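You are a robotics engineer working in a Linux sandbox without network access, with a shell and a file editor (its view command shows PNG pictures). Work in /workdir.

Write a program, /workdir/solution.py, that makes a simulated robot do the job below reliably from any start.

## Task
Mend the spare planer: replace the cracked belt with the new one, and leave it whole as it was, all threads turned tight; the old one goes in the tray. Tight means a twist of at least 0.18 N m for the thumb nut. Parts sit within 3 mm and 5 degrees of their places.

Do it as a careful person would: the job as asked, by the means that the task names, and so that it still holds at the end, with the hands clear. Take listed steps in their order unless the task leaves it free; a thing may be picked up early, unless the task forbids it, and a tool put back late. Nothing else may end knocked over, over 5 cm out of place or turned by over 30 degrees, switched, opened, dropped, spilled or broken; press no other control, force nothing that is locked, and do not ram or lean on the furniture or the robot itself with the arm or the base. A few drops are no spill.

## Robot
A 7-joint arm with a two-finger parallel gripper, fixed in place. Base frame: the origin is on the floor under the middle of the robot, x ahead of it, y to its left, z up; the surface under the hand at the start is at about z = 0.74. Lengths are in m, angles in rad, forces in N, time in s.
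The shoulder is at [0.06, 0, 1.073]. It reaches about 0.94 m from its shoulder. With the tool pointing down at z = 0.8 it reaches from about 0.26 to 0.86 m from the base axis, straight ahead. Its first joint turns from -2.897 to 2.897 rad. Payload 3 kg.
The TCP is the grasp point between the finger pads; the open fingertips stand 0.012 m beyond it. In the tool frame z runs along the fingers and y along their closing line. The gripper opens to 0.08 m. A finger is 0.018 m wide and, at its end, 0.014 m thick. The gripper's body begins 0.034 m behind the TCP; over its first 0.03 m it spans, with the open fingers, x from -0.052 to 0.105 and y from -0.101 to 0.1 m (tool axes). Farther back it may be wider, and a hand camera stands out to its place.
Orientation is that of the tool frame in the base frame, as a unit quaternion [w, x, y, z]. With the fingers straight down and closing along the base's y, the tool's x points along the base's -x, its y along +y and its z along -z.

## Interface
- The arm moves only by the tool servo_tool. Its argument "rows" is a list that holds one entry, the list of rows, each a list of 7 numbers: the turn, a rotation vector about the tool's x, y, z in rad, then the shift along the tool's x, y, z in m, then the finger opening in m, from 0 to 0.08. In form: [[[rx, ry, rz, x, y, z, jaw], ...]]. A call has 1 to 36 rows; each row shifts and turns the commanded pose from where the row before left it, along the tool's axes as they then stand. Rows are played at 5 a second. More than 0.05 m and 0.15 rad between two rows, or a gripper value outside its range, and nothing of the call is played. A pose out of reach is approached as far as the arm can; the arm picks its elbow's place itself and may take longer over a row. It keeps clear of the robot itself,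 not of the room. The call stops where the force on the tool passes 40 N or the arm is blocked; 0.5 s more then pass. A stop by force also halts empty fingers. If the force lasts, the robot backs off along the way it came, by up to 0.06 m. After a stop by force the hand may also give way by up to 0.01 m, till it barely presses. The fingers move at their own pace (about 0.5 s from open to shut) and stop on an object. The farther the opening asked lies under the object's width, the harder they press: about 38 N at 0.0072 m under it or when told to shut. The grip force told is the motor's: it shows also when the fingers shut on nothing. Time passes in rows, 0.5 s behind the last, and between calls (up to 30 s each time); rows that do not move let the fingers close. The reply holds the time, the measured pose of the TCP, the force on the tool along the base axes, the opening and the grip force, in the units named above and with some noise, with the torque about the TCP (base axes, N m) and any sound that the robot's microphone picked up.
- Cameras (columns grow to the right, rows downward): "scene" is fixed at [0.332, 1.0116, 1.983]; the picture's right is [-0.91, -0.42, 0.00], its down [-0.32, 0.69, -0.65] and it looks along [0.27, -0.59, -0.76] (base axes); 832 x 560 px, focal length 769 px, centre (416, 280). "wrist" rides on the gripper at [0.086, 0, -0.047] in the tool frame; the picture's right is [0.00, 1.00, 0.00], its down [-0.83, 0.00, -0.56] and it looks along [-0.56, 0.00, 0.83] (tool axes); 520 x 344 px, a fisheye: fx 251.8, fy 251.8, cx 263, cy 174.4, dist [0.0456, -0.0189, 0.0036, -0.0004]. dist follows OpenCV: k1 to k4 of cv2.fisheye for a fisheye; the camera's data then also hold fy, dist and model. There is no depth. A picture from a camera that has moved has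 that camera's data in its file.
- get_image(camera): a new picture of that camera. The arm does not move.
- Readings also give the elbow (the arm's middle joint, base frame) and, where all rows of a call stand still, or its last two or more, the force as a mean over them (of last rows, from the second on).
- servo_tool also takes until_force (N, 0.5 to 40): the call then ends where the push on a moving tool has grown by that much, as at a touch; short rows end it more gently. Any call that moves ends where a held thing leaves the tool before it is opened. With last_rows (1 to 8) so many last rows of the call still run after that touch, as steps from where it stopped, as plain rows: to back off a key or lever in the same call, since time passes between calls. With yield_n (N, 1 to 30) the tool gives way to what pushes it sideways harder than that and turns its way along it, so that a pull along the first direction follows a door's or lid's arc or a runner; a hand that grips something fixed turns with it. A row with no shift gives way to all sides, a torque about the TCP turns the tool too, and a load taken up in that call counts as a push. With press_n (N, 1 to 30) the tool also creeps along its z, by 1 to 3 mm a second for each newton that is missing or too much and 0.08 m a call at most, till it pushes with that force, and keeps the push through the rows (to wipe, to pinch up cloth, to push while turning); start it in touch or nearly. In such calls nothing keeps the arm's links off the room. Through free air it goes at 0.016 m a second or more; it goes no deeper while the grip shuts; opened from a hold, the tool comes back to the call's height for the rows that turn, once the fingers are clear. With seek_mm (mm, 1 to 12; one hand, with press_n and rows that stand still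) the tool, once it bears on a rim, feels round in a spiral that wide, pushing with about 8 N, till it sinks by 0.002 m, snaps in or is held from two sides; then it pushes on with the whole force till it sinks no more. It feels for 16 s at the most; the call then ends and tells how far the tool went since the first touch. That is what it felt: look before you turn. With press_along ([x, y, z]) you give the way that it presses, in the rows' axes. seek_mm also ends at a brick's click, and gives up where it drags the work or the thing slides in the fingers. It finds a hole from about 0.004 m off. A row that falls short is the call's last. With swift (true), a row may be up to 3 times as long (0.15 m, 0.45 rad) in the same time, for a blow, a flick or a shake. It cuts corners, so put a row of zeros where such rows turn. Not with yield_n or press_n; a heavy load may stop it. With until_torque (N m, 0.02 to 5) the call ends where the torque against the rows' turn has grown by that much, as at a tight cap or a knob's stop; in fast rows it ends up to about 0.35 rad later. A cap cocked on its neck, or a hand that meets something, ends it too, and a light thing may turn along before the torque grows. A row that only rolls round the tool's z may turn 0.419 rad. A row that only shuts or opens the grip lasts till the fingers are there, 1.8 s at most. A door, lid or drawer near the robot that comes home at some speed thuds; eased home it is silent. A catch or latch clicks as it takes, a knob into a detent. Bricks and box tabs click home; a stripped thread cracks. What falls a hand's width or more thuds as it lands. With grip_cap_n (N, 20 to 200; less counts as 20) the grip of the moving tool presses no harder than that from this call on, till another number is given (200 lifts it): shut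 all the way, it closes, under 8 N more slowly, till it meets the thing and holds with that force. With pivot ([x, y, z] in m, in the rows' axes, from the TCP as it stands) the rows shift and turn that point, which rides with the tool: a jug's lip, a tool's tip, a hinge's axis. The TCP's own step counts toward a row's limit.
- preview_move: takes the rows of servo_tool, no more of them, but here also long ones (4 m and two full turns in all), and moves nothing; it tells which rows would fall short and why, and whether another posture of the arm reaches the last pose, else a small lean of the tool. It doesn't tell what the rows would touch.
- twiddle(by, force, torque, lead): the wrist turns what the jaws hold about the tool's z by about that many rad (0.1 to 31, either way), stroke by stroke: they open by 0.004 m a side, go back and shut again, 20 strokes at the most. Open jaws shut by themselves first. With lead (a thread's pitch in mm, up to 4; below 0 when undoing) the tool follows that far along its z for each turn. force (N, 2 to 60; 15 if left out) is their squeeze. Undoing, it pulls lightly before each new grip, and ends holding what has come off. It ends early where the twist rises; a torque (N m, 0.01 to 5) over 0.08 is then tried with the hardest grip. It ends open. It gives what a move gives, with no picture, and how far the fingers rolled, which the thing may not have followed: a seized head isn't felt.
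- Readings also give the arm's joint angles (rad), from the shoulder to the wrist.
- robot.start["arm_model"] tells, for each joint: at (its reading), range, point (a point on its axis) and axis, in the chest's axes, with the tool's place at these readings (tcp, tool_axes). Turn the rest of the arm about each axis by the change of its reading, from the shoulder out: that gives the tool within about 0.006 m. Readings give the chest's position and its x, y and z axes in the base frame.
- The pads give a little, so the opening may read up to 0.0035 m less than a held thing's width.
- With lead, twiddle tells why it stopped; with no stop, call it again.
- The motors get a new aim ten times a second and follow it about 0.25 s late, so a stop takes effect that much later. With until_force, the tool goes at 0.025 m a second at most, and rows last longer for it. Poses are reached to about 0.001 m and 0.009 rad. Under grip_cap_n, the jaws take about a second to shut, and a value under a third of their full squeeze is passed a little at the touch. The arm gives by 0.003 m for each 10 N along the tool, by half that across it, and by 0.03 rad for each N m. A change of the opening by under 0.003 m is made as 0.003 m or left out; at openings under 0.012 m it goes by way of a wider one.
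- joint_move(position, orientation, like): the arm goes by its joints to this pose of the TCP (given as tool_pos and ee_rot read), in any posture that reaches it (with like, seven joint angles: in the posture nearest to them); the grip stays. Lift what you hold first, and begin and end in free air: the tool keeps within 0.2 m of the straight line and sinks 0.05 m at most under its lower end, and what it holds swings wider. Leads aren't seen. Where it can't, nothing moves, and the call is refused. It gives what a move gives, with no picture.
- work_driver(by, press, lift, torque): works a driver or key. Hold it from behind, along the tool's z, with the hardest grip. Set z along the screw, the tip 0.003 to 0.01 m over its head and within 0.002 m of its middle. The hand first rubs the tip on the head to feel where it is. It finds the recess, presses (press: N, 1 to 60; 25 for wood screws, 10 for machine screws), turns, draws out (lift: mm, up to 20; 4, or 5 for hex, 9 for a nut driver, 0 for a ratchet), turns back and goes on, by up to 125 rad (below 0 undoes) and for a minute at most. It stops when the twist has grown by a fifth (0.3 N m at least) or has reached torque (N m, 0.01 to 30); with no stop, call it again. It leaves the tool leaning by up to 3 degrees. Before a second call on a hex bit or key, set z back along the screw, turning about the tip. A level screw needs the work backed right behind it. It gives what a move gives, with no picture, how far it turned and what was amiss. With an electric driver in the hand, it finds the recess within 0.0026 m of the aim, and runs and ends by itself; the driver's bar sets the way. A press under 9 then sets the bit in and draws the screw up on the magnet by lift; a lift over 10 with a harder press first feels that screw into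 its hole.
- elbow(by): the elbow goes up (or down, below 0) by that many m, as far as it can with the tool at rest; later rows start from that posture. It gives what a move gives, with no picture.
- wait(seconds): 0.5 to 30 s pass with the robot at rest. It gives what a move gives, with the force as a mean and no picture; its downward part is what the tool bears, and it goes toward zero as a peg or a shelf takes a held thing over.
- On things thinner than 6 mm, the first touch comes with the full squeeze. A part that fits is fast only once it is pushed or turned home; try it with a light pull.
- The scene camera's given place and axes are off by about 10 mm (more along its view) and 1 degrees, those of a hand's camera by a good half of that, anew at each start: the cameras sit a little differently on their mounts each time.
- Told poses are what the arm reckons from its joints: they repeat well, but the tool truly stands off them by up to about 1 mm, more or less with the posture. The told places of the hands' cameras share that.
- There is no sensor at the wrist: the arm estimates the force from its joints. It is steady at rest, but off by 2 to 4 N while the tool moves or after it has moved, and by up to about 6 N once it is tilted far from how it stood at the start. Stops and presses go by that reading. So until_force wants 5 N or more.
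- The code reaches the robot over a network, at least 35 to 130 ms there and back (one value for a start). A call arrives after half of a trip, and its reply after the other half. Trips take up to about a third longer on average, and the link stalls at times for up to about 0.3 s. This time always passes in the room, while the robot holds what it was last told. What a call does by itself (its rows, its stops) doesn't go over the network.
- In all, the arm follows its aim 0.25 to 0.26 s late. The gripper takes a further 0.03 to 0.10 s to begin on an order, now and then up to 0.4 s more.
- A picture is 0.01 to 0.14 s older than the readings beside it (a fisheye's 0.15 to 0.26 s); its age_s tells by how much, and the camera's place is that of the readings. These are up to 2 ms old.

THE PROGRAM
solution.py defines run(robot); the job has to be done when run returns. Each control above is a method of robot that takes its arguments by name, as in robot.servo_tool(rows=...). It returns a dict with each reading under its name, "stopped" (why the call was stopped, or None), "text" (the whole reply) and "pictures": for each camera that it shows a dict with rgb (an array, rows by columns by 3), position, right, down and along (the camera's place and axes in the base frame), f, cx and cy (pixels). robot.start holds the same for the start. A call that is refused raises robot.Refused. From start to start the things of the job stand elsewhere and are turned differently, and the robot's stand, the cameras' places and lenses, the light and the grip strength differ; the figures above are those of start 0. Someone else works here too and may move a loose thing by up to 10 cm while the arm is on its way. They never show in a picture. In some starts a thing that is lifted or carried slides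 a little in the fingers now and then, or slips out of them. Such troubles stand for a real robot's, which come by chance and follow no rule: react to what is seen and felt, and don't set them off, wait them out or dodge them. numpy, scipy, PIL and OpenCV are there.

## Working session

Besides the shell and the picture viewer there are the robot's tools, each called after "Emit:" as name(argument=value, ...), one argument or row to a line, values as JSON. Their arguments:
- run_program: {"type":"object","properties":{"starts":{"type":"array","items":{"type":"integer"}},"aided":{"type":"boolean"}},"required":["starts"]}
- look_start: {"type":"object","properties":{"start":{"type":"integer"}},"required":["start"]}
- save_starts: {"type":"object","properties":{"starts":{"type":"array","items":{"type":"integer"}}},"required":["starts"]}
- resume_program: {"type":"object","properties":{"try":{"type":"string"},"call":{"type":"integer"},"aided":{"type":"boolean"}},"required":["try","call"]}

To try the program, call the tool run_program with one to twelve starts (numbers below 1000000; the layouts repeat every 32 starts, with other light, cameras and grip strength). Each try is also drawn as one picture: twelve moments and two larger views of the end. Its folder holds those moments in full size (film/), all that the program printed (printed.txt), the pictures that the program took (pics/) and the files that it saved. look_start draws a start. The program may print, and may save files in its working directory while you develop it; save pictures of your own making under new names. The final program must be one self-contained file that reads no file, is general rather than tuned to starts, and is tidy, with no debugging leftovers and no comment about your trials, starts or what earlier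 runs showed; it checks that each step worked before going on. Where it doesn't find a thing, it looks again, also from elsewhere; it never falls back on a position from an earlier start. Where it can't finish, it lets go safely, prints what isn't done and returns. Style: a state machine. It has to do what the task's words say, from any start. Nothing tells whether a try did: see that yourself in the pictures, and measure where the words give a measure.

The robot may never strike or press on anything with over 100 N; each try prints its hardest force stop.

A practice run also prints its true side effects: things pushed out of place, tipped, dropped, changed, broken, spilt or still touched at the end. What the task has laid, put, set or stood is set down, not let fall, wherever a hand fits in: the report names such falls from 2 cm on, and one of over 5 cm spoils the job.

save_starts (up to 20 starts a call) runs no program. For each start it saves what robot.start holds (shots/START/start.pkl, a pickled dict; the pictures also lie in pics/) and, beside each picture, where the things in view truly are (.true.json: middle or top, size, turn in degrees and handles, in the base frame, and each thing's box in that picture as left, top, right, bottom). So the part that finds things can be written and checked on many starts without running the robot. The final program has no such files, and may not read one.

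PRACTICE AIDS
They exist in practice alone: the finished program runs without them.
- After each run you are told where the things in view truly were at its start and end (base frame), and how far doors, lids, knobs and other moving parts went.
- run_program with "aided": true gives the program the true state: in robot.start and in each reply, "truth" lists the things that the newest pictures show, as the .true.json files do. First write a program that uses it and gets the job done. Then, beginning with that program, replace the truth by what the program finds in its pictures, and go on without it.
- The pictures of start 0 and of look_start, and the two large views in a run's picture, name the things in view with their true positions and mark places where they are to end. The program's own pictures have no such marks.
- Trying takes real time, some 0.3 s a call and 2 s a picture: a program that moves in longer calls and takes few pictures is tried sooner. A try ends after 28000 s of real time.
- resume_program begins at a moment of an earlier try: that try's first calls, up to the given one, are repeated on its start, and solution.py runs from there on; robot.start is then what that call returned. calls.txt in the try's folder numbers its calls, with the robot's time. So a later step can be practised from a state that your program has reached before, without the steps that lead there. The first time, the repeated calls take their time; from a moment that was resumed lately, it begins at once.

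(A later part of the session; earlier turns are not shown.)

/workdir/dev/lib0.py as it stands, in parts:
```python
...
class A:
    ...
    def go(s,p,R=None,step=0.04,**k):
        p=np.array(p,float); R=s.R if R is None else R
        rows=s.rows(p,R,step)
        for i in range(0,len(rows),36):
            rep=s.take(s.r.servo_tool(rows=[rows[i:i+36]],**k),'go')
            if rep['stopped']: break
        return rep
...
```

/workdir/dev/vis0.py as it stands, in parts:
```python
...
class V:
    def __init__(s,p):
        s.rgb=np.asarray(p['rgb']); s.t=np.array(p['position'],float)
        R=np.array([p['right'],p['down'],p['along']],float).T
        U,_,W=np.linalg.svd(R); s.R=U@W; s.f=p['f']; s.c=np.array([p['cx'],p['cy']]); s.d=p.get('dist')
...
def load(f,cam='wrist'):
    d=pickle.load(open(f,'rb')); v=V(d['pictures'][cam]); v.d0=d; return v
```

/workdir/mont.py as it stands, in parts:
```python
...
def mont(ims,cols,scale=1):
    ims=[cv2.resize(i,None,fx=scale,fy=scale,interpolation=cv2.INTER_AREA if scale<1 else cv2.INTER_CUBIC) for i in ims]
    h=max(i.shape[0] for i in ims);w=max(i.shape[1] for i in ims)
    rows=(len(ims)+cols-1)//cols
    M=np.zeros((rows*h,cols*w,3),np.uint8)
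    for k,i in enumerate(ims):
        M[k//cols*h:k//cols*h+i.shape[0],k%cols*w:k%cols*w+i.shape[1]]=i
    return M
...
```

View /workdir/v/a.png

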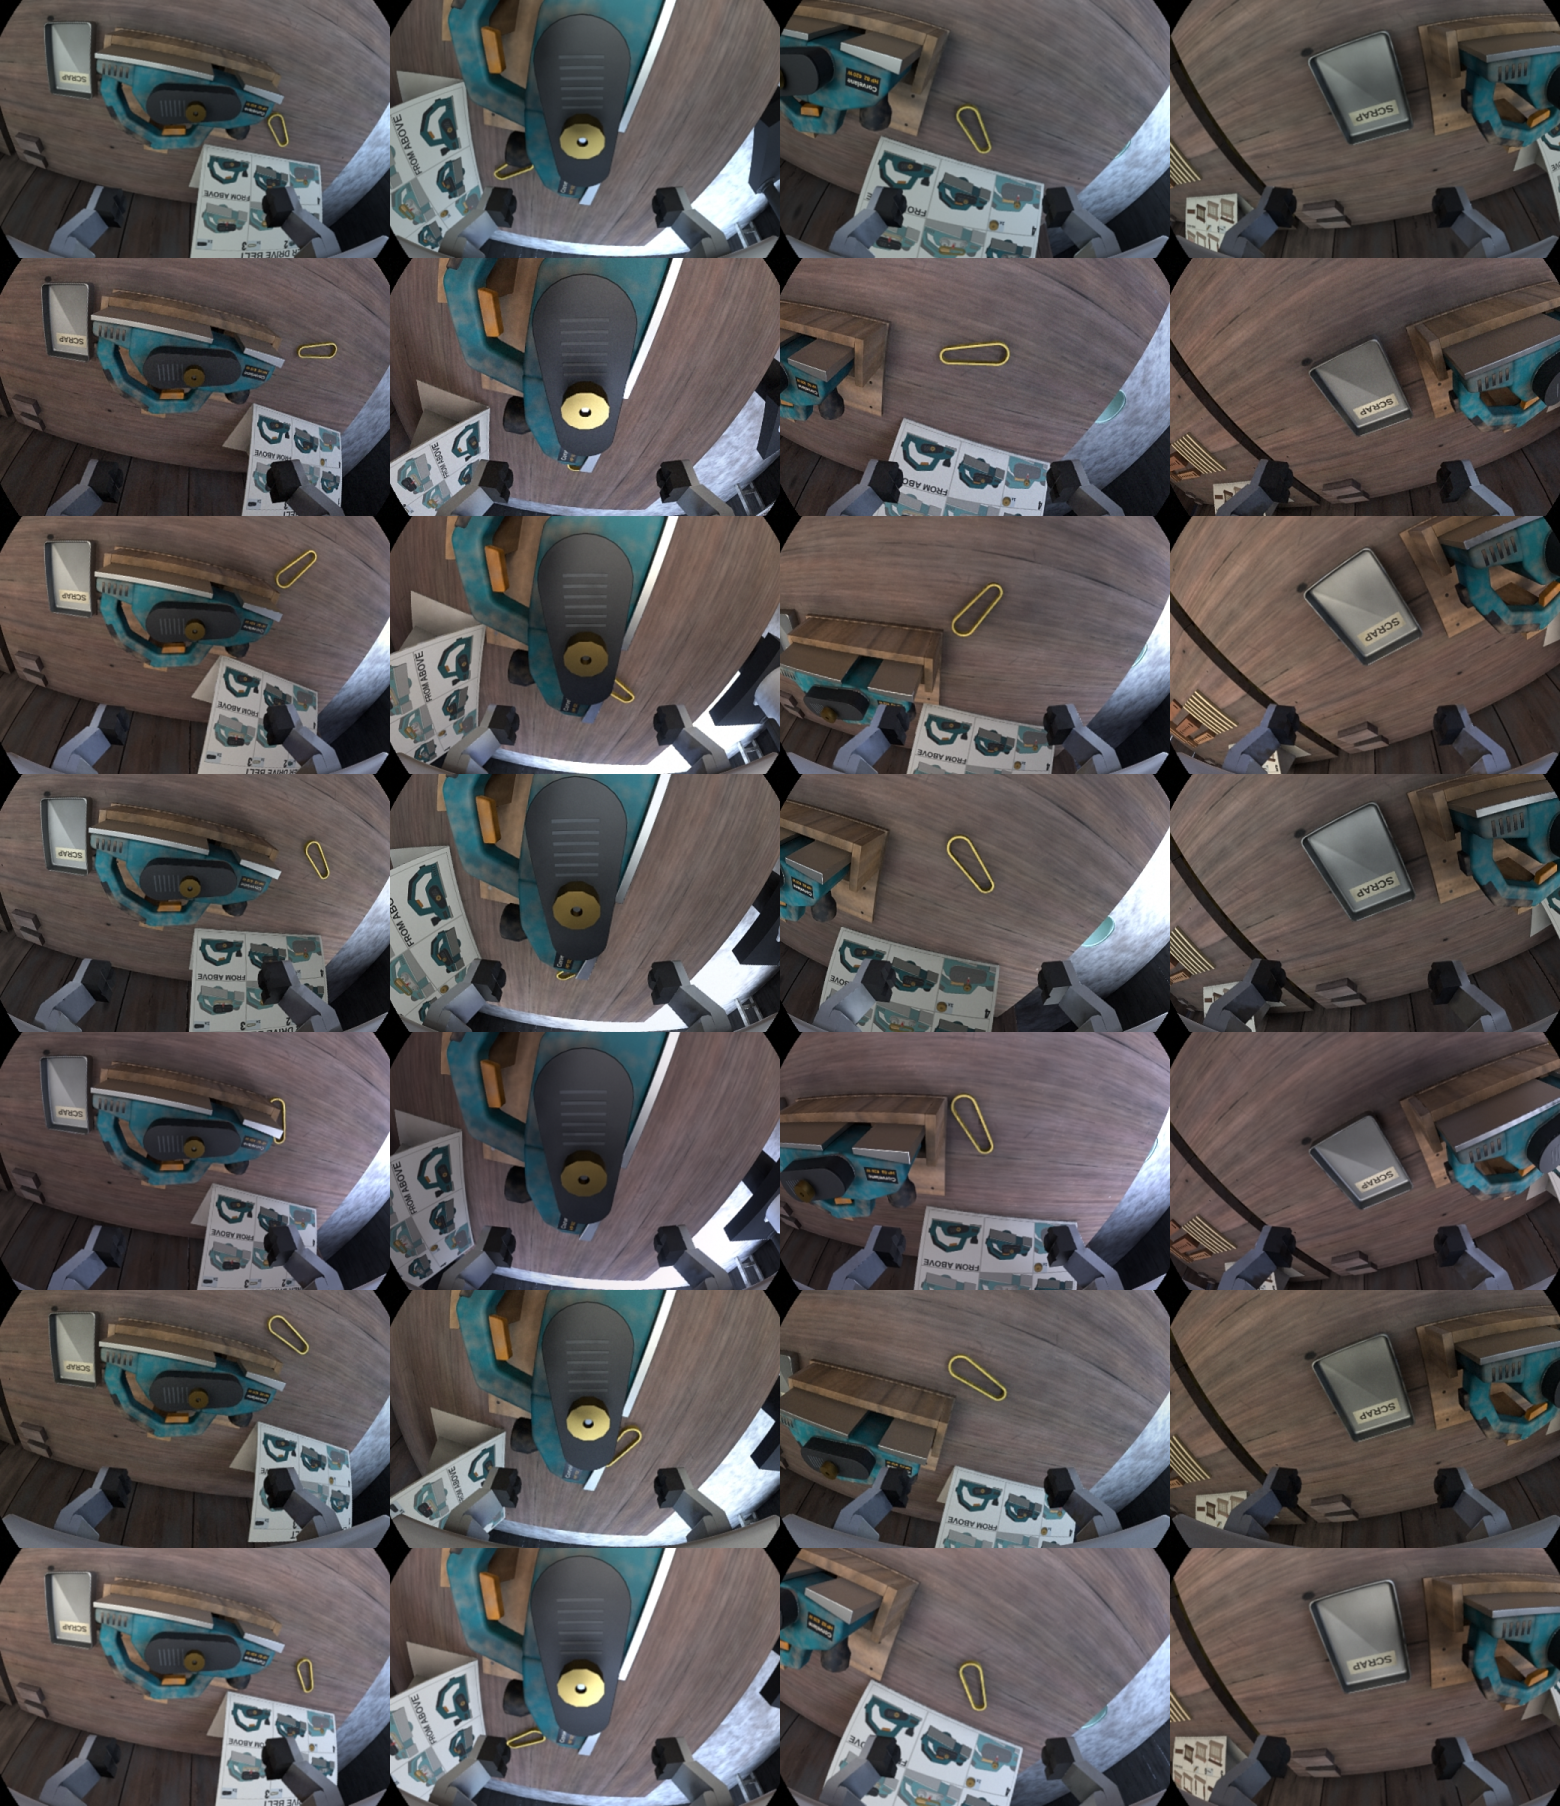

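```bash
cd /workdir; mkdir -p src; cat > src/a_head.py <<'E'
"""Replace the drive belt of the spare planer.

A state machine takes off the thumb nut and the belt cover, lays the cracked belt in the
scrap tray, fits the new belt, and puts cover and nut back.  All places come from the
pictures: outlines of the parts are fitted to the edges that the hand camera sees.

Frames are 4x4 matrices.  A part's frame has its origin in its underside, on the axis of
the stud; x runs from the large pulley to the small one and z points up.
"""
import cv2
import numpy as np
from scipy.spatial.transform import Rotation

# Heights in the base frame.
TABLE_Z = 0.740
TRAY_FLOOR_Z = 0.744
PLATE_Z = 0.896                 # the plate on which the cover sits

# The belt drive, with heights over the plate.
HALF_SPAN = 0.041               # from the stud to either pulley
BELT_SEAT = 0.005
PULLEY_TOP = 0.020
NUT_SEAT = 0.025
STUD_TOP = 0.037
BELT_WALL = 0.003
DRIVE_SKEW = np.radians(104)    # of the pulleys' line against the short side of the cradle

X, Y, Z = np.eye(3)


# ------------------------------------------------------------------------------ geometry

def frame(at=(0, 0, 0), yaw=0.0, turn=None):
    """A frame at a place, turned about z by yaw or by the given rotation matrix."""
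    c, s = np.cos(yaw), np.sin(yaw)
    T = np.eye(4)
    T[:3, :3] = [[c, -s, 0], [s, c, 0], [0, 0, 1]] if turn is None else turn
    T[:3, 3] = at
    return T


def twist(step):
    """The frame of a shift (step[:3]) and a rotation vector (step[3:])."""
    return frame(step[:3], turn=Rotation.from_rotvec(step[3:6]).as_matrix())


def untwist(T):
    return np.r_[T[:3, 3], Rotation.from_matrix(T[:3, :3]).as_rotvec()]


def inverse(T):
    return frame(-T[:3, :3].T @ T[:3, 3], turn=T[:3, :3].T)


def place(T, points):
    return np.asarray(points, float) @ T[:3, :3].T + T[:3, 3]


def shifted(T, by):
    return frame(by) @ T


def lifted(T, z):
    """The frame T brought to the height z."""
    return shifted(T, (z - T[2, 3]) * Z)


def yaw_of(T):
    return np.arctan2(T[1, 0], T[0, 0])


def tilt_of(T):
    return np.arccos(np.clip(T[2, 2], -1, 1))


def wrap(angle):
    return (angle + np.pi) % (2 * np.pi) - np.pi


def unit(v):
    return v / (np.linalg.norm(v, axis=-1, keepdims=True) + 1e-12)


def heading(yaw):
    return np.array([np.cos(yaw), np.sin(yaw), 0.0])


def loop(large, small, half_span, spacing):
    """Points and outward normals of the outline round two circles, anticlockwise."""
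    knee = np.arccos((large - small) / (2 * half_span)) if half_span else np.pi / 2
    points, normals = [], []
    for centre, radius, first, last, onward in ((half_span, small, -knee, knee, large),
                                                (-half_span, large, knee, 2 * np.pi - knee, small)):
        count = max(3, round(radius * (last - first) / spacing))
        for angle in first + (last - first) * (np.arange(count) + 0.5) / count:
            points.append(centre * X + radius * heading(angle))
            normals.append(heading(angle))
        a, b = centre * X + radius * heading(last), -centre * X + onward * heading(last)
        count = round(np.linalg.norm(b - a) / spacing) if half_span else 0
        for k in range(count):
            points.append(a + (b - a) * (k + 0.5) / count)
            normals.append(heading(last))
    return np.array(points), np.array(normals)
E
cat > src/b_vision.py <<'E'


# ------------------------------------------------------------------------------ pictures

def ramp(value, low, high):
    return np.clip((value - low) / (high - low), 0, 1)


class View:
    """A picture with its camera.  `mount` corrects the camera's told place."""

    def __init__(self, picture, mount=None, tool=None, opening=0.0):
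        axes = np.array([picture['right'], picture['down'], picture['along']], float).T
        left, _, right = np.linalg.svd(axes)
        self.told = frame(picture['position'], turn=left @ right)
        self.mount = np.eye(4) if mount is None else mount
        self.tool, self.opening = tool, opening
        self.focal = np.array([picture['f'], picture.get('fy', picture['f'])])
        self.centre = np.array([picture['cx'], picture['cy']]) - 0.5
        self.dist = picture.get('dist')
        self.rgb = cv2.GaussianBlur(np.asarray(picture['rgb'], np.float32), (0, 0), 0.6)
        self.maps = {}

    @property
    def camera(self):
        return self.told @ self.mount

    @property
    def eye(self):
        return self.camera[:3, 3]

    def pixels(self, seen):
        """Pixels of points that are given in the camera's frame."""
        if self.dist is None:
            return seen[..., :2] / np.maximum(seen[..., 2:], 1e-6) * self.focal + self.centre
        radius = np.hypot(seen[..., 0], seen[..., 1]) + 1e-12
        angle = np.minimum(np.arctan2(radius, seen[..., 2]), 1.8)
        bent = angle * np.polyval([*self.dist[::-1], 1.0], angle ** 2)
        return seen[..., :2] * (bent / radius)[..., None] * self.focal + self.centre

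    def project(self, points):
        return self.pixels(place(inverse(self.camera), points))

    def read(self, image, pixels):
        """Values of an image at a two-dimensional array of pixels; 0 outside."""
        pixels = pixels.astype(np.float32)
        return cv2.remap(image, pixels[..., 0], pixels[..., 1], cv2.INTER_LINEAR)

    def map(self, name):
        """How much each pixel looks like a material, from 0 to 1."""
        if name not in self.maps:
            self.maps[name] = getattr(self, '_' + name)().astype(np.float32)
        return self.maps[name]

    def _balanced(self):
        """The picture with colour cast and exposure judged by the brown of the table."""
        r, g, b = self.rgb[::4, ::4].reshape(-1, 3).T + 1.0
        brown = (r > 1.03 * g) & (r < 1.35 * g) & (b > 0.86 * g) & (b < 1.15 * g) & (g > 45)
        if brown.mean() < 0.03:
            return self.rgb
        seen = np.median(np.c_[r, g, b][brown], axis=0)
        return self.rgb * np.clip(np.array([108.0, 94.0, 92.0]) / seen, 0.6, 1.6)

    def _tints(self):
        """Per pixel: red over green, green over blue, and brightness."""
        r, g, b = np.moveaxis(self.map('balanced'), 2, 0)
        return np.dstack([(r - g) / (r + g + 16), (g - b) / (g + b + 16), np.maximum(np.maximum(r, g), b)])

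    def _yellow(self):
        red, yellow, _ = np.moveaxis(self.map('tints'), 2, 0)
        return ramp(yellow - 0.8 * np.abs(red - 0.04), 0.04, 0.22)

    def _brass(self):
        red, yellow, bright = np.moveaxis(self.map('tints'), 2, 0)
        glare = 0.1 * ramp(bright, 150, 240)
        return ramp(yellow + glare - 0.9 * np.maximum(np.abs(red - 0.04) - 0.04, 0), 0.09, 0.22)

    def _teal(self):
        red, yellow, _ = np.moveaxis(self.map('tints'), 2, 0)
        return ramp(-red - np.abs(yellow + 0.06), 0.03, 0.25)

    def _black(self):
        red, yellow, bright = np.moveaxis(self.map('tints'), 2, 0)
        neutral = ramp(np.hypot(red + 0.005, 0.5 * (yellow + 0.025)), 0.075, 0.025)
        return neutral * ramp(bright, 170, 70)

    def _dark(self):
        return ramp(np.log(self.map('tints')[..., 2] + 10), np.log(170), np.log(30))

    def _clear(self):
        """1 where the lens shows the room, 0 outside its circle and on the robot's hand."""
        rows, columns = self.rgb.shape[:2]
        clear = self.map('lens').copy()
        if self.tool is not None:
            for side in (-1, 1):
                for outline in FINGER:
                    corners = [[x, side * (self.opening / 2 + y), z] for x, y, z in outline]
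                    hull = cv2.convexHull(self.project(place(self.tool, corners)).round().astype(np.int32))
                    cv2.fillConvexPoly(clear, hull, 0.0)
            clear[rows - 24:] = 0
        return cv2.erode(clear, np.ones((5, 5), np.uint8))

    def _lens(self):
        rows, columns = self.rgb.shape[:2]
        lens = np.zeros((rows, columns))
        lens[3:-3, 3:-3] = 1
        if self.dist is not None:
            v, u = np.mgrid[:rows, :columns]
            lens *= np.hypot(u - self.centre[0], v - self.centre[1]) < 1.02 * self.focal[0]
        return lens


# Pad and shank of a finger as convex bodies; y counts outward from the pad's face.
FINGER = [[(x, y, z) for x in (-0.011, 0.011) for y in (-0.001, 0.017) for z in (0.013, -0.012)],
          [(x, y, z) for x in (-0.012, 0.012) for y, z in ((0, -0.008), (0.02, -0.002), (0.045, -0.034), (0.01, -0.034))]]


# ------------------------------------------------------------------------------ outlines

class Rim:
    """The wall of a prism, whose upper and lower edges may stand out in a picture."""

    def __init__(self, large, small, half_span, low, high, material, at=0.0, inner=False,
                 crease=False, spacing=0.003):
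        self.points, self.normals = loop(large, small, half_span, spacing)
        self.points = self.points + at * X
        self.outline = self.points[:, :2].astype(np.float32)
        self.normals = -self.normals if inner else self.normals
        self.low, self.high, self.material, self.inner, self.crease = low, high, material, inner, crease

    def edges(self, eye):
        """Points, tangents and outward directions of the edges that show from the eye."""
        facing = ((eye - self.points) * self.normals).sum(1) > 0
        found = []
        for z, up, other in ((self.high, 1, self.low), (self.low, -1, self.high)):
            cap = up * (eye[2] - z) > 0
            if self.low == self.high:
                shows = np.full(len(facing), cap)
            else:
                shows = (facing != cap) | (self.crease and cap)
            points = self.points + z * Z
            if self.inner and not cap and up * (eye[2] - other) < 0:
                mouth = points + (eye - points) * (other - z) / (eye[2] - z)
                shows &= [cv2.pointPolygonTest(self.outline, tuple(p[:2]), True) > 0.001 for p in mouth]
            outward = self.normals + up * Z * ((facing != cap) & (self.low != self.high))[:, None]
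            found.append(np.c_[points, np.cross(Z, self.normals), outward][shows])
        return np.vstack(found)


class Shape:
    """A rigid thing as a set of rims; `hiders` are upright cylinders (x, radius, low, high) on it."""

    def __init__(self, *rims, hiders=()):
        self.rims, self.hiders = rims, hiders

    def edges(self, eye):
        for rim in self.rims:
            edges = rim.edges(eye)
            for at, radius, low, high in self.hiders:
                for z in np.linspace(low, high, 4):
                    share = (z - edges[:, 2]) / (eye[2] - edges[:, 2])
                    passing = edges[:, :3] + (eye - edges[:, :3]) * share[:, None]
                    hidden = np.hypot(passing[:, 0] - at, passing[:, 1]) < radius
                    edges = edges[~(hidden & (edges[:, 2] < low) & (share < 1))]
            if len(edges):
                yield rim, edges


def belt_shape(material):
    return Shape(Rim(0.0205, 0.0145, HALF_SPAN, 0, 0.012, material),
                 Rim(0.0175, 0.0115, HALF_SPAN, 0, 0.012, material, inner=True))


def nut_rims(z):
    return (Rim(0.0128, 0.0128, 0, z, z + 0.015, 'brass', spacing=0.002),)


COVER_RIM = Rim(0.0263, 0.0203, HALF_SPAN, 0, NUT_SEAT, 'black')
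COVER = Shape(COVER_RIM)
NUT = Shape(*nut_rims(0))
NEW_BELT = belt_shape('yellow')
OLD_BELT = belt_shape('dark')
CLOSED_DRIVE = Shape(COVER_RIM, *nut_rims(NUT_SEAT), hiders=[(0, 0.0145, NUT_SEAT + 0.001, NUT_SEAT + 0.015)])


# ------------------------------------------------------------------------------ fitting

def match_edges(view, shape, pose, reach, mask='clear'):
    """Look for the shape's edges within `reach` pixels of where the pose puts them.

    Gives rows of: point on the shape (3), normal in the picture (2), pixel found (2), weight.
    """
    seen = inverse(view.camera) @ pose
    steps = np.arange(-reach - 3, reach + 3.01, 0.5)
    rows = [np.zeros((0, 8))]
    for rim, edges in shape.edges(inverse(seen)[:3, 3]):
        points = edges[:, :3]
        pixel = view.pixels(place(seen, points))
        along = unit(view.pixels(place(seen, points + 1e-4 * edges[:, 3:6])) - pixel)
        outward = view.pixels(place(seen, points + 1e-4 * edges[:, 6:9])) - pixel
        normal = np.c_[along[:, 1], -along[:, 0]]
        normal *= np.sign((normal * outward).sum(1))[:, None]
        line = pixel[:, None] + steps[None, :, None] * normal[:, None]
        colour = sum(view.read(view.rgb, line + k * along[:, None]) for k in (-1.2, 0, 1.2)) / 3
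        slope = np.linalg.norm(colour[:, 7:-5] - colour[:, 5:-7], axis=2)
        level = np.linalg.norm(colour[:, 6:-6], axis=2) + 40
        contrast = slope / level
        merit = np.sqrt(contrast)
        if rim.material:
            like = view.read(view.map(rim.material.lstrip('-')), line)
            drop = (like[:, 2:-10] - like[:, 10:-2]) * (-1 if rim.material[0] == '-' else 1)
            merit = merit * (0.05 + ramp(drop, 0, 0.4))
        offsets = steps[6:-6]
        best = np.argmax(merit * np.exp(-0.5 * (offsets / (reach + 0.5)) ** 2), axis=1)
        index = np.arange(len(best))
        for _ in range(2):
            best = np.clip(best, 1, len(offsets) - 2)
            best = best - 1 + np.argmax([slope[index, best + k] for k in (-1, 0, 1)], axis=0)
        inside = (best > 0) & (best < len(offsets) - 1)
        best = np.clip(best, 1, len(offsets) - 2)
        before, peak, after = (slope[index, best + k] for k in (-1, 0, 1))
        offset = offsets[best] + 0.25 * np.clip((before - after) / (before - 2 * peak + after - 1e-9), -1, 1)
        weight = ramp(merit[index, best], 0.04, 0.2) * inside
        usable = view.read(view.map(mask), pixel[:, None])[:, 0] > 0.99
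        rows.append(np.c_[points, normal, pixel + offset[:, None] * normal, weight][usable])
    return np.vstack(rows)


def misfit(view, camera, pose, matches):
    """Distances in pixels between the matched edges and the shape at the pose."""
    pixel = view.pixels(place(inverse(camera) @ pose, matches[:, :3]))
    return ((pixel - matches[:, 5:7]) * matches[:, 3:5]).sum(1)


def solve(residuals, weights, spread, tolerance):
    """Robust Gauss-Newton from zero; `spread` is how far each unknown is expected to go."""
    free = np.flatnonzero(spread)
    x = np.zeros(len(spread))
    base = residuals(x)
    slopes = np.array([(residuals(np.eye(len(x))[k] * 1e-5) - base) / 1e-5 for k in free]).T
    scale = np.asarray(spread, float)[free]
    for _ in range(6):
        w = weights / (1 + ((base + slopes @ x[free]) / tolerance) ** 2) ** 2
        normal = slopes.T @ (slopes * w[:, None]) + np.diag(1 / scale ** 2)
        x[free] = -np.linalg.solve(normal, slopes.T @ (w * base))
    return x


FLAT = (0.01, 0.01, 0, 0, 0, 0.1)       # a thing that lies on a known level
LEVEL = (0.01, 0.01, 0.005, 0, 0, 0.1)
LOOSE = (0.01, 0.01, 0.01, 0.1, 0.1, 0.1)


def support(views, shape, pose, mask='clear'):
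    """The share of the shape's visible edges that the pictures bear out."""
    hits, count = 0.0, 0
    for view in views:
        matches = match_edges(view, shape, pose, 2.5, mask)
        hits += (matches[:, 7] * (np.abs(misfit(view, view.camera, pose, matches)) < 1.2)).sum()
        count += len(matches)
    return hits / max(count, 20 * len(views))


def fit(views, shape, pose, spread=FLAT, reaches=(8, 5, 3, 2, 2), mask='clear'):
    """Move the shape onto the edges in the pictures; gives its pose and the support."""
    for reach in reaches:
        matches = [match_edges(view, shape, pose, reach, mask) for view in views]
        if sum(map(len, matches)) < 8:
            return pose, 0.0
        step = solve(lambda x: np.concatenate([misfit(view, view.camera, pose @ twist(x), m)
                                               for view, m in zip(views, matches)]),
                     np.concatenate([m[:, 7] for m in matches]), spread, 0.5 * reach)
        pose = pose @ twist(step)
    return pose, support(views, shape, pose, mask)


def fit_around(views, shape, pose, nudges, spread=FLAT, reaches=(8, 5, 3, 2, 2), mask='clear'):
    """The best of several fits that begin at the pose changed by each nudge."""
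    fits = [fit(views, shape, pose @ twist(np.array(nudge, float)), spread, reaches, mask) for nudge in nudges]
    return max(fits, key=lambda found: found[1])


def calibrate(views, shape, pose, mount, reaches):
    """Fit the camera's mount and the pose of a level shape to views from several sides."""
    for reach in reaches:
        matches = [match_edges(view, shape, pose, reach) for view in views]
        step = solve(lambda x: np.concatenate([misfit(view, view.camera @ twist(x[6:]), pose @ twist(x[:6]), m)
                                               for view, m in zip(views, matches)]),
                     np.concatenate([m[:, 7] for m in matches]),
                     FLAT + (0.004,) * 3 + (0.012,) * 3, max(0.5 * reach, 1.2))
        pose, mount = pose @ twist(step[:6]), mount @ twist(step[6:])
        for view in views:
            view.mount = mount
    return pose, mount


def plan_view(view, image, centre, z, half, cell):
    """A square of the level z seen from above: the image, where it is valid, and its places."""
    steps = np.arange(-half, half + cell / 2, cell)
    x, y = np.meshgrid(centre[0] + steps, centre[1] + steps)
    points = np.dstack([x, y, np.full_like(x, z)])
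    pixels = view.project(points)
    return view.read(image, pixels), view.read(view.map('clear'), pixels), points


def correlate(image, stamp_at, yaws, count, apart):
    """The best few (score, row, column, yaw) of a turned stamp in an image."""
    best, best_yaw = None, None
    for yaw in yaws:
        stamp = stamp_at(yaw)
        score = cv2.filter2D(image, -1, stamp, borderType=cv2.BORDER_CONSTANT)
        if best is None:
            best, best_yaw = score, np.full(score.shape, yaw)
        best_yaw[score > best] = yaw
        best = np.maximum(best, score)
    peaks = []
    for _ in range(count):
        row, column = np.unravel_index(best.argmax(), best.shape)
        peaks.append((float(best[row, column]), row, column, best_yaw[row, column]))
        cv2.circle(best, (int(column), int(row)), apart, -1.0, -1)
    return peaks


def stamp(cell, yaw, figure, ground):
    """A kernel that gives the mean over the figure less the mean over the ground.

    Both are lists of (outline, value); later outlines paint over earlier ones.
    """
    half = int(max(np.linalg.norm(outline[:, :2], axis=1).max() for outline, _ in figure + ground) / cell) + 2
    layers = []
    for outlines in (figure, ground):
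        layer = np.zeros((2 * half + 1,) * 2, np.uint8)
        for outline, value in outlines:
            corners = place(frame(yaw=yaw), outline)[:, :2] / cell + half
            cv2.fillPoly(layer, [(corners * 16).round().astype(np.int32)], 255 * value, cv2.LINE_AA, 4)
        layers.append(layer.astype(np.float32) / layer.sum())
    return layers[0] - layers[1]
E
cat > dev/t_cal.py <<'E'
import pickle,glob,sys,time
exec(open('src/a_head.py').read()+open('src/b_vision.py').read())
sys.path.insert(0,'.'); from mont import mont
def ld(f,mount=None,cam='wrist'):
    d=pickle.load(open(f,'rb')); q=d['ee_rot']
    tool=frame(d['tool_pos'],turn=Rotation.from_quat([*q[1:],q[0]]).as_matrix())
    return View(d['pictures'][cam],mount,tool,d['opening'])
def truth(T,name):
    t=[t for t in T if t['name']==name][0]; return np.array(t.get('centre',t.get('top'))),np.radians(t['yaw'])
def draw(view,shape,pose,scale=2,mask='clear',bg=None):
    a=cv2.resize((255*(view.rgb/255)**.7).astype(np.uint8)[...,::-1] if bg is None else np.dstack([(view.map(bg)*255).astype(np.uint8)]*3),None,fx=scale,fy=scale,interpolation=cv2.INTER_CUBIC)
    m=match_edges(view,shape,pose,2.5,mask); r=misfit(view,view.camera,pose,m); px=view.project(place(pose,m[:,:3]))
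    for p,e,w in zip(px,r,m[:,7]):
        cv2.circle(a,tuple((((p+.5)*scale-.5)*16).astype(int).tolist()),16,(0,255,0) if abs(e)<1.2 and w>.5 else (0,0,255),-1,cv2.LINE_AA,4)
    cs,_=cv2.findContours(cv2.resize(view.map('clear'),None,fx=scale,fy=scale).astype(np.uint8),cv2.RETR_LIST,cv2.CHAIN_APPROX_SIMPLE); cv2.drawContours(a,cs,-1,(255,0,255),1)
    return a
if __name__=='__main__':
  ims=[]
  for s in (0,2,9,12,21,28,29,31):
    t0=time.time()
    vs=[ld(f) for f in sorted(glob.glob(f'runs/009_start{s}/pic*cal.pkl'))]
    T=pickle.load(open(f'runs/009_start{s}/truth.pkl','rb')); n,_=truth(T,'thumb nut'); _,yw=truth(T,'belt cover')
    true=frame([n[0],n[1],PLATE_Z],yw+np.pi)
    pose,sc=fit_around(vs[:1],CLOSED_DRIVE,true,[(x,y,0,0,0,0) for x in (-.008,0,.008) for y in (-.008,0,.008)],LEVEL)
    pose=lifted(pose,PLATE_Z)
    pose,mount=calibrate(vs,CLOSED_DRIVE,pose,np.eye(4),(24,20,16,12,8,5,3,2,2))
    e=untwist(inverse(true)@pose); m=untwist(mount)
    print(s,round(sc,2),'err',(e[:2]*1e3).round(1),np.degrees(e[5]).round(2),'mount',(m[:3]*1e3).round(1),np.degrees(m[3:]).round(2),[round(support([v],CLOSED_DRIVE,pose),2) for v in vs],round(time.time()-t0,1))
    print('    ',[ (untwist(inverse(pose)@fit([v],CLOSED_DRIVE,pose,LEVEL,(3,2,2))[0])[[0,1,2,5]]*[1e3,1e3,1e3,57.3]).round(1).tolist() for v in vs[:7]])
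    pickle.dump((pose,mount),open(f'runs/009_start{s}/cal.pkl','wb'))
    if s in (0,28): ims+=[draw(vs[k],CLOSED_DRIVE,pose,1.5) for k in (2,3,5)]
  cv2.imwrite('v/a.png',mont(ims,2))
E
python3 dev/t_cal.py | sed 's/np.float64//g'
```

```text
0 0.68 err [-0.1 -0.6] 0.11 mount [-0.2 -1.5 10.6] [ 0.5   0.02 -0.56] [(0.69), (0.93), (0.82), (0.66), (0.53), (0.92), (0.87), (0.76)] 0.4
     [[0.2, -0.8, -0.8, 0.3], [-0.9, 0.2, -0.8, 0.1], [-0.1, -0.0, 0.3, 0.0], [-0.7, -0.4, -0.6, 0.2], [0.4, 0.2, 0.5, -0.3], [0.1, 0.0, 0.2, -0.0], [-0.1, 0.1, 0.4, 0.1]]
2 0.69 err [-0.2 -1.4] 0.17 mount [ 1.7 -0.  -2.8] [-0.94  0.2   0.06] [(0.67), (0.85), (0.8), (0.75), (0.52), (0.94), (0.85), (0.75)] 0.3
     [[0.1, -1.0, -1.0, 0.5], [-0.6, 0.1, -0.9, -0.3], [-0.4, 0.0, 0.0, 0.1], [-0.6, -0.5, -0.7, 0.3], [0.6, -0.0, -0.0, 0.0], [0.0, 0.0, 0.3, -0.0], [0.1, 0.0, 0.5, 0.1]]
9 0.77 err [-1.2  0.6] -0.02 mount [ 0.9 -4.9  5.3] [0.17 0.43 0.14] [(0.75), (0.84), (0.9), (0.78), (0.57), (0.94), (0.85), (0.79)] 0.3
     [[-0.2, -0.4, -0.8, -0.1], [-0.6, -0.0, -0.2, -0.1], [0.1, -0.0, 0.4, 0.0], [-0.4, -0.1, -0.4, 0.2], [0.5, 0.2, 0.1, -0.2], [0.0, -0.0, -0.1, 0.1], [0.4, 0.1, 0.1, -0.2]]
12 0.85 err [-0.3  1. ] 0.26 mount [ 0.5 -0.7 -4.2] [-0.14  0.14  0.07] [(0.82), (0.86), (0.78), (0.82), (0.67), (0.87), (0.86), (0.88)] 0.3
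     [[0.1, -0.9, -1.1, 0.1], [-1.7, 0.0, -2.2, -0.1], [-0.5, 0.1, -0.2, 0.1], [-0.4, -0.5, -0.8, 0.1], [0.4, 0.1, 0.0, -0.2], [0.0, 0.0, 0.3, -0.1], [-0.1, -0.1, 0.0, -0.1]]
21 0.78 err [-0.7 -0.4] 0.08 mount [6.2 2.4 2.9] [-0.24  0.19  0.14] [(0.8), (0.86), (0.9), (0.8), (0.72), (0.94), (0.82), (0.93)] 0.3
     [[0.1, -0.6, -0.8, 0.0], [-0.7, 0.3, -1.3, 0.0], [-0.3, 0.1, -0.2, 0.0], [-0.4, -0.3, -0.2, 0.2], [0.5, -0.1, -0.0, -0.1], [-0.0, 0.0, 0.0, -0.0], [0.0, 0.2, 0.7, -0.1]]
28 0.78 err [-0.7 -1. ] 0.16 mount [ 0.9 -3.   0.8] [-0.59  0.56  0.2 ] [(0.79), (0.86), (0.89), (0.8), (0.68), (0.92), (0.85), (0.87)] 0.3
     [[-0.1, -0.6, -0.6, 0.2], [-1.0, -0.0, -1.2, -0.6], [-0.1, -0.0, -0.1, -0.0], [-0.4, -0.1, -0.4, 0.1], [0.3, 0.2, 0.1, 0.1], [0.1, -0.0, 0.4, -0.0], [0.0, 0.1, 0.5, -0.1]]
29 0.75 err [-0.5 -0.4] 0.17 mount [ 0.7  4.4 -6.3] [-0.73 -0.42 -0.  ] [(0.76), (0.9), (0.84), (0.82), (0.57), (0.9), (0.87), (0.8)] 0.3
     [[-0.1, -0.8, -1.3, 0.1], [-0.5, 0.1, -0.5, -0.1], [-0.1, 0.0, -0.2, -0.0], [-0.6, -0.4, -0.6, 0.1], [0.2, 0.0, 0.0, -0.2], [-0.0, 0.1, 0.4, 0.0], [0.5, 0.0, -0.1, -0.0]]
31 0.75 err [-0.4 -0.6] 0.3 mount [3.5 0.6 1.8] [-0.39  0.13 -0.2 ] [(0.75), (0.85), (0.94), (0.83), (0.5), (0.92), (0.84), (0.82)] 0.3
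     [[-0.0, -0.7, -0.9, 0.1], [-0.8, 0.4, -1.1, 0.3], [-0.2, -0.0, 0.1, 0.0], [-0.6, -0.5, -0.9, 0.0], [0.1, 0.3, 0.3, -0.2], [-0.0, 0.1, 0.2, 0.1], [0.5, 0.1, 0.1, -0.4]]
```

View /workdir/v/a.png

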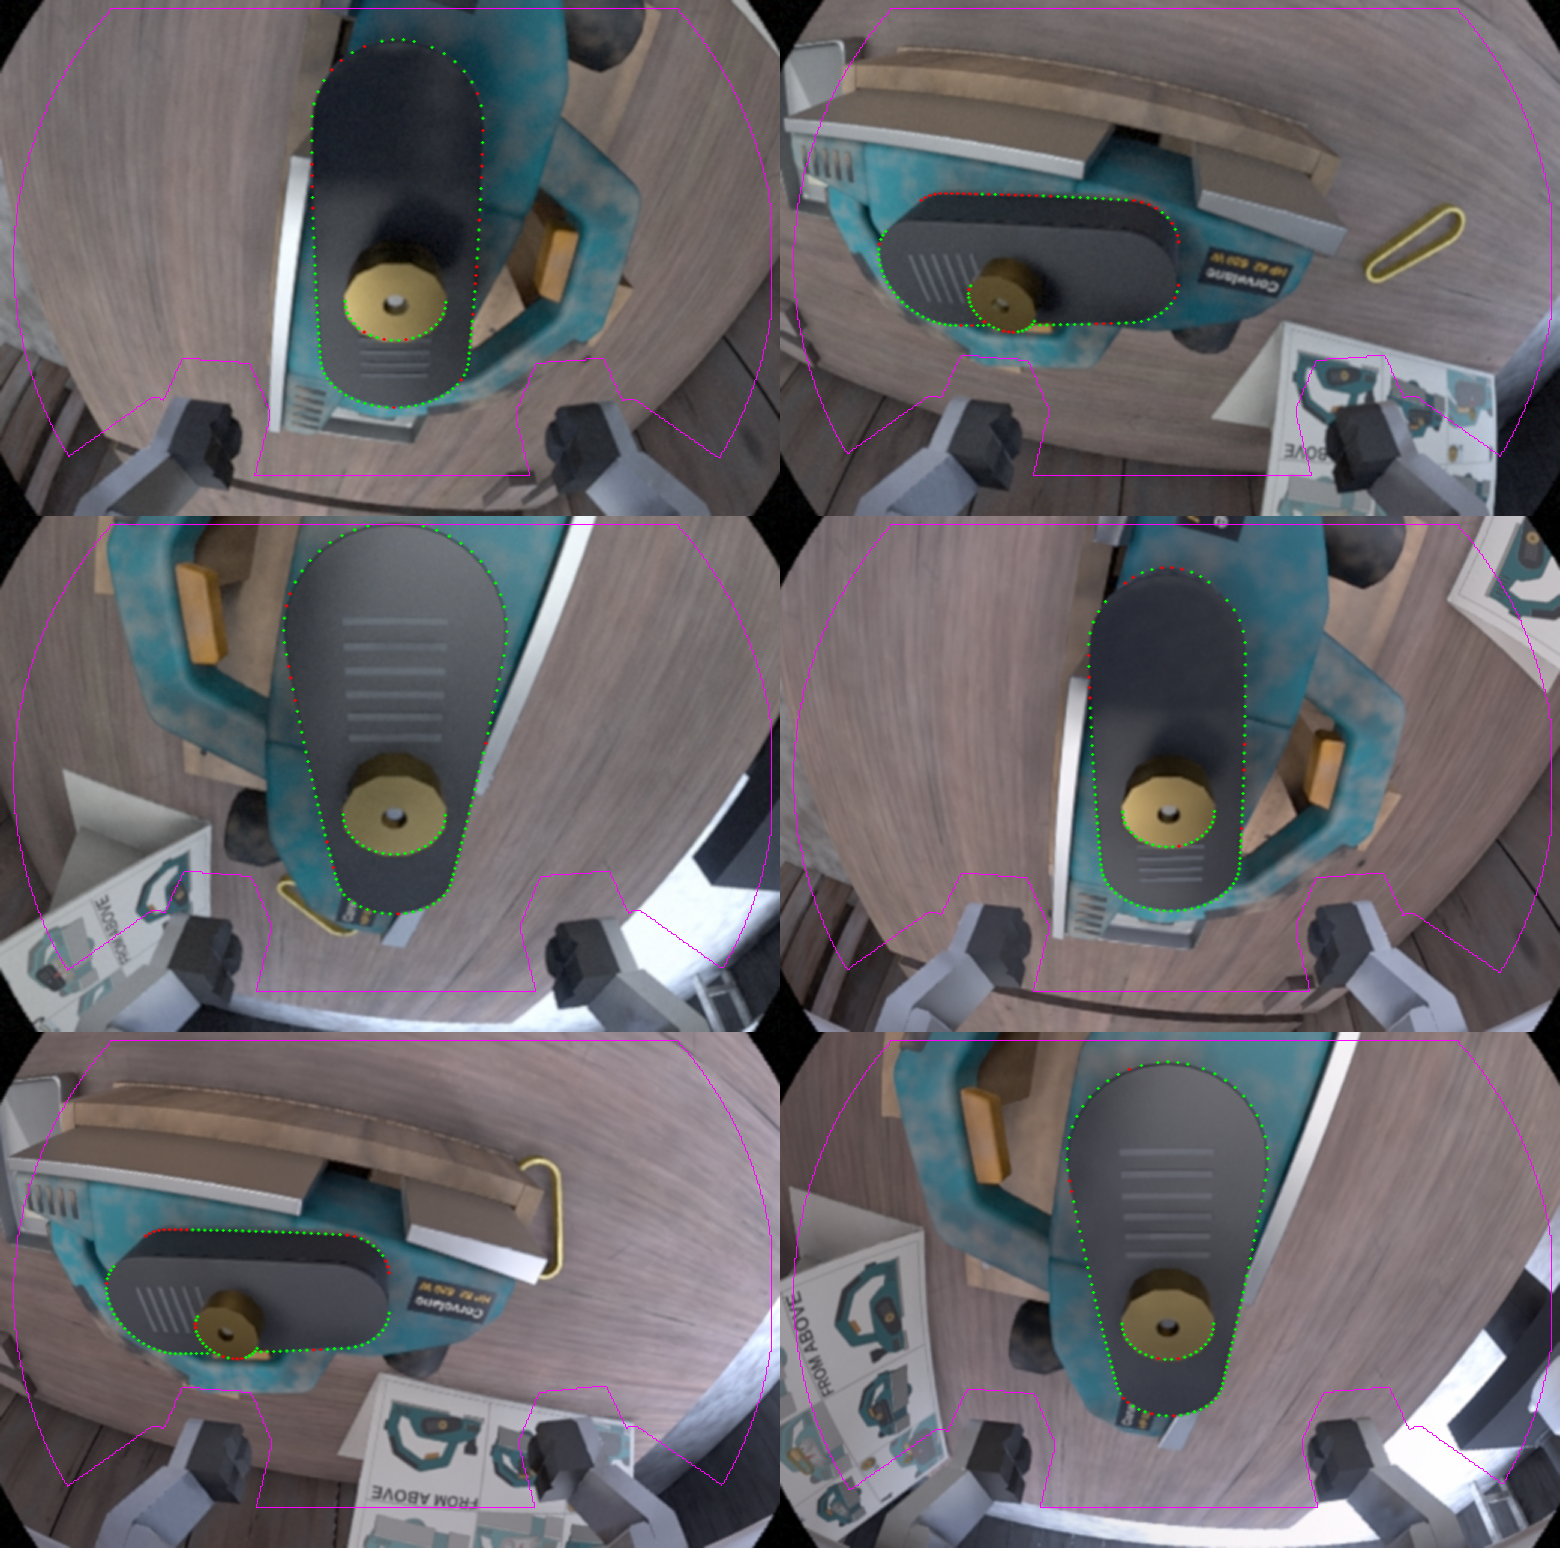

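```bash
cd /workdir
cat > dev/t_shape.py <<'E'
exec(open('dev/t_cal.py').read().split("if __name__")[0])
from scipy.optimize import least_squares
S=(0,2,9,12,21,28,29,31)
SH=Shape(COVER_RIM,Rim(0.0128,0.0128,0,0.04,0.04,None,spacing=0.002),hiders=[(0,0.0145,NUT_SEAT+0.001,NUT_SEAT+0.015)])
D=[]
for i,s in enumerate(S):
    pose,mount=pickle.load(open(f'runs/009_start{s}/cal.pkl','rb'))
    for f in sorted(glob.glob(f'runs/009_start{s}/pic*cal.pkl')):
        v=ld(f,mount); m=match_edges(v,SH,pose,2.5); m=m[m[:,7]>.7]
        P=m[:,:3]; cls=np.round(P[:,2]/.02).astype(int)
        c=np.where(cls==2,0,np.clip(P[:,0],-.041,.041)); N=unit(np.c_[P[:,0]-c,P[:,1],0*c])
        D.append((i,v,pose,m,cls,N,c/.041))
def res(x):
    out=[]
    for i,v,pose,m,cls,N,c in D:
        y=x[10+9*i:19+9*i]; mm=m.copy()
        mm[:,:3]+=N*(x[cls]+x[7]*c)[:,None]+Z*np.r_[x[3],0,x[5]][cls][:,None]+X*(x[6]*c)[:,None]
        out.append(misfit(v,v.camera@twist(y[3:]),pose@twist(np.r_[y[:2],0,0,0,y[2]]),mm))
    return np.concatenate(out+[x[:10]/.002])
r=least_squares(res,np.zeros(10+9*len(S)),loss='cauchy',f_scale=.6,x_scale=.001,max_nfev=25)
print('dr bottom,top,nut',(r.x[:3]*1e3).round(2),'dz bottom, nut',(r.x[[3,5]]*1e3).round(2),'span,taper',(r.x[6:8]*1e3).round(2),np.median(abs(res(r.x*0))).round(3),np.median(abs(r.fun)).round(3))
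print((r.x[10:].reshape(-1,9)*[1e3,1e3,57,1e3,1e3,1e3,57,57,57]).mean(0).round(2))
# plan views in the cradle's frame
ims=[]
for s,k,z in ((21,'08_belt',.755),(21,'10_serv',.755),(21,'00_cal',.83),(21,'06_cal',.892)):
    pose,mount=pickle.load(open(f'runs/009_start{s}/cal.pkl','rb')); v=ld(f'runs/009_start{s}/pic{k}.pkl',mount)
    a,ok,P=plan_view(v,v.rgb,pose[:3,3]+[0.05,0.1 if 'belt' in k else -0.15 if 'serv' in k else 0,0],z,.25,.0007)
    a=(255*(a/255)**.7).astype(np.uint8)[...,::-1].copy(); o=P[0,0,:2]-pose[:2,3]
    for x in np.arange(-.2,.31,.05):
        cv2.putText(a,f'{x*1e3:.0f}',(int((x-o[0])/.0007)-10,12),0,.4,(0,255,255))
        for y in np.arange(-.4,.4,.05):
            cv2.circle(a,(int((x-o[0])/.0007),int((y-o[1])/.0007)),2,(0,0,255),-1); cv2.putText(a,f'{y*1e3:.0f}',(2,int((y-o[1])/.0007)+4),0,.4,(0,255,255))
    ims.append(a)
cv2.imwrite('v/a.png',mont(ims,2))
E
python3 dev/t_shape.py
```

```text
dr bottom,top,nut [-0.08  0.1   0.  ] dz bottom, nut [0.51 0.8 ] span,taper [-0.44 -0.04] 0.326 0.218
[ 0.    0.01  0.05 -0.01  0.64  0.16  0.15 -0.01 -0.02]
```

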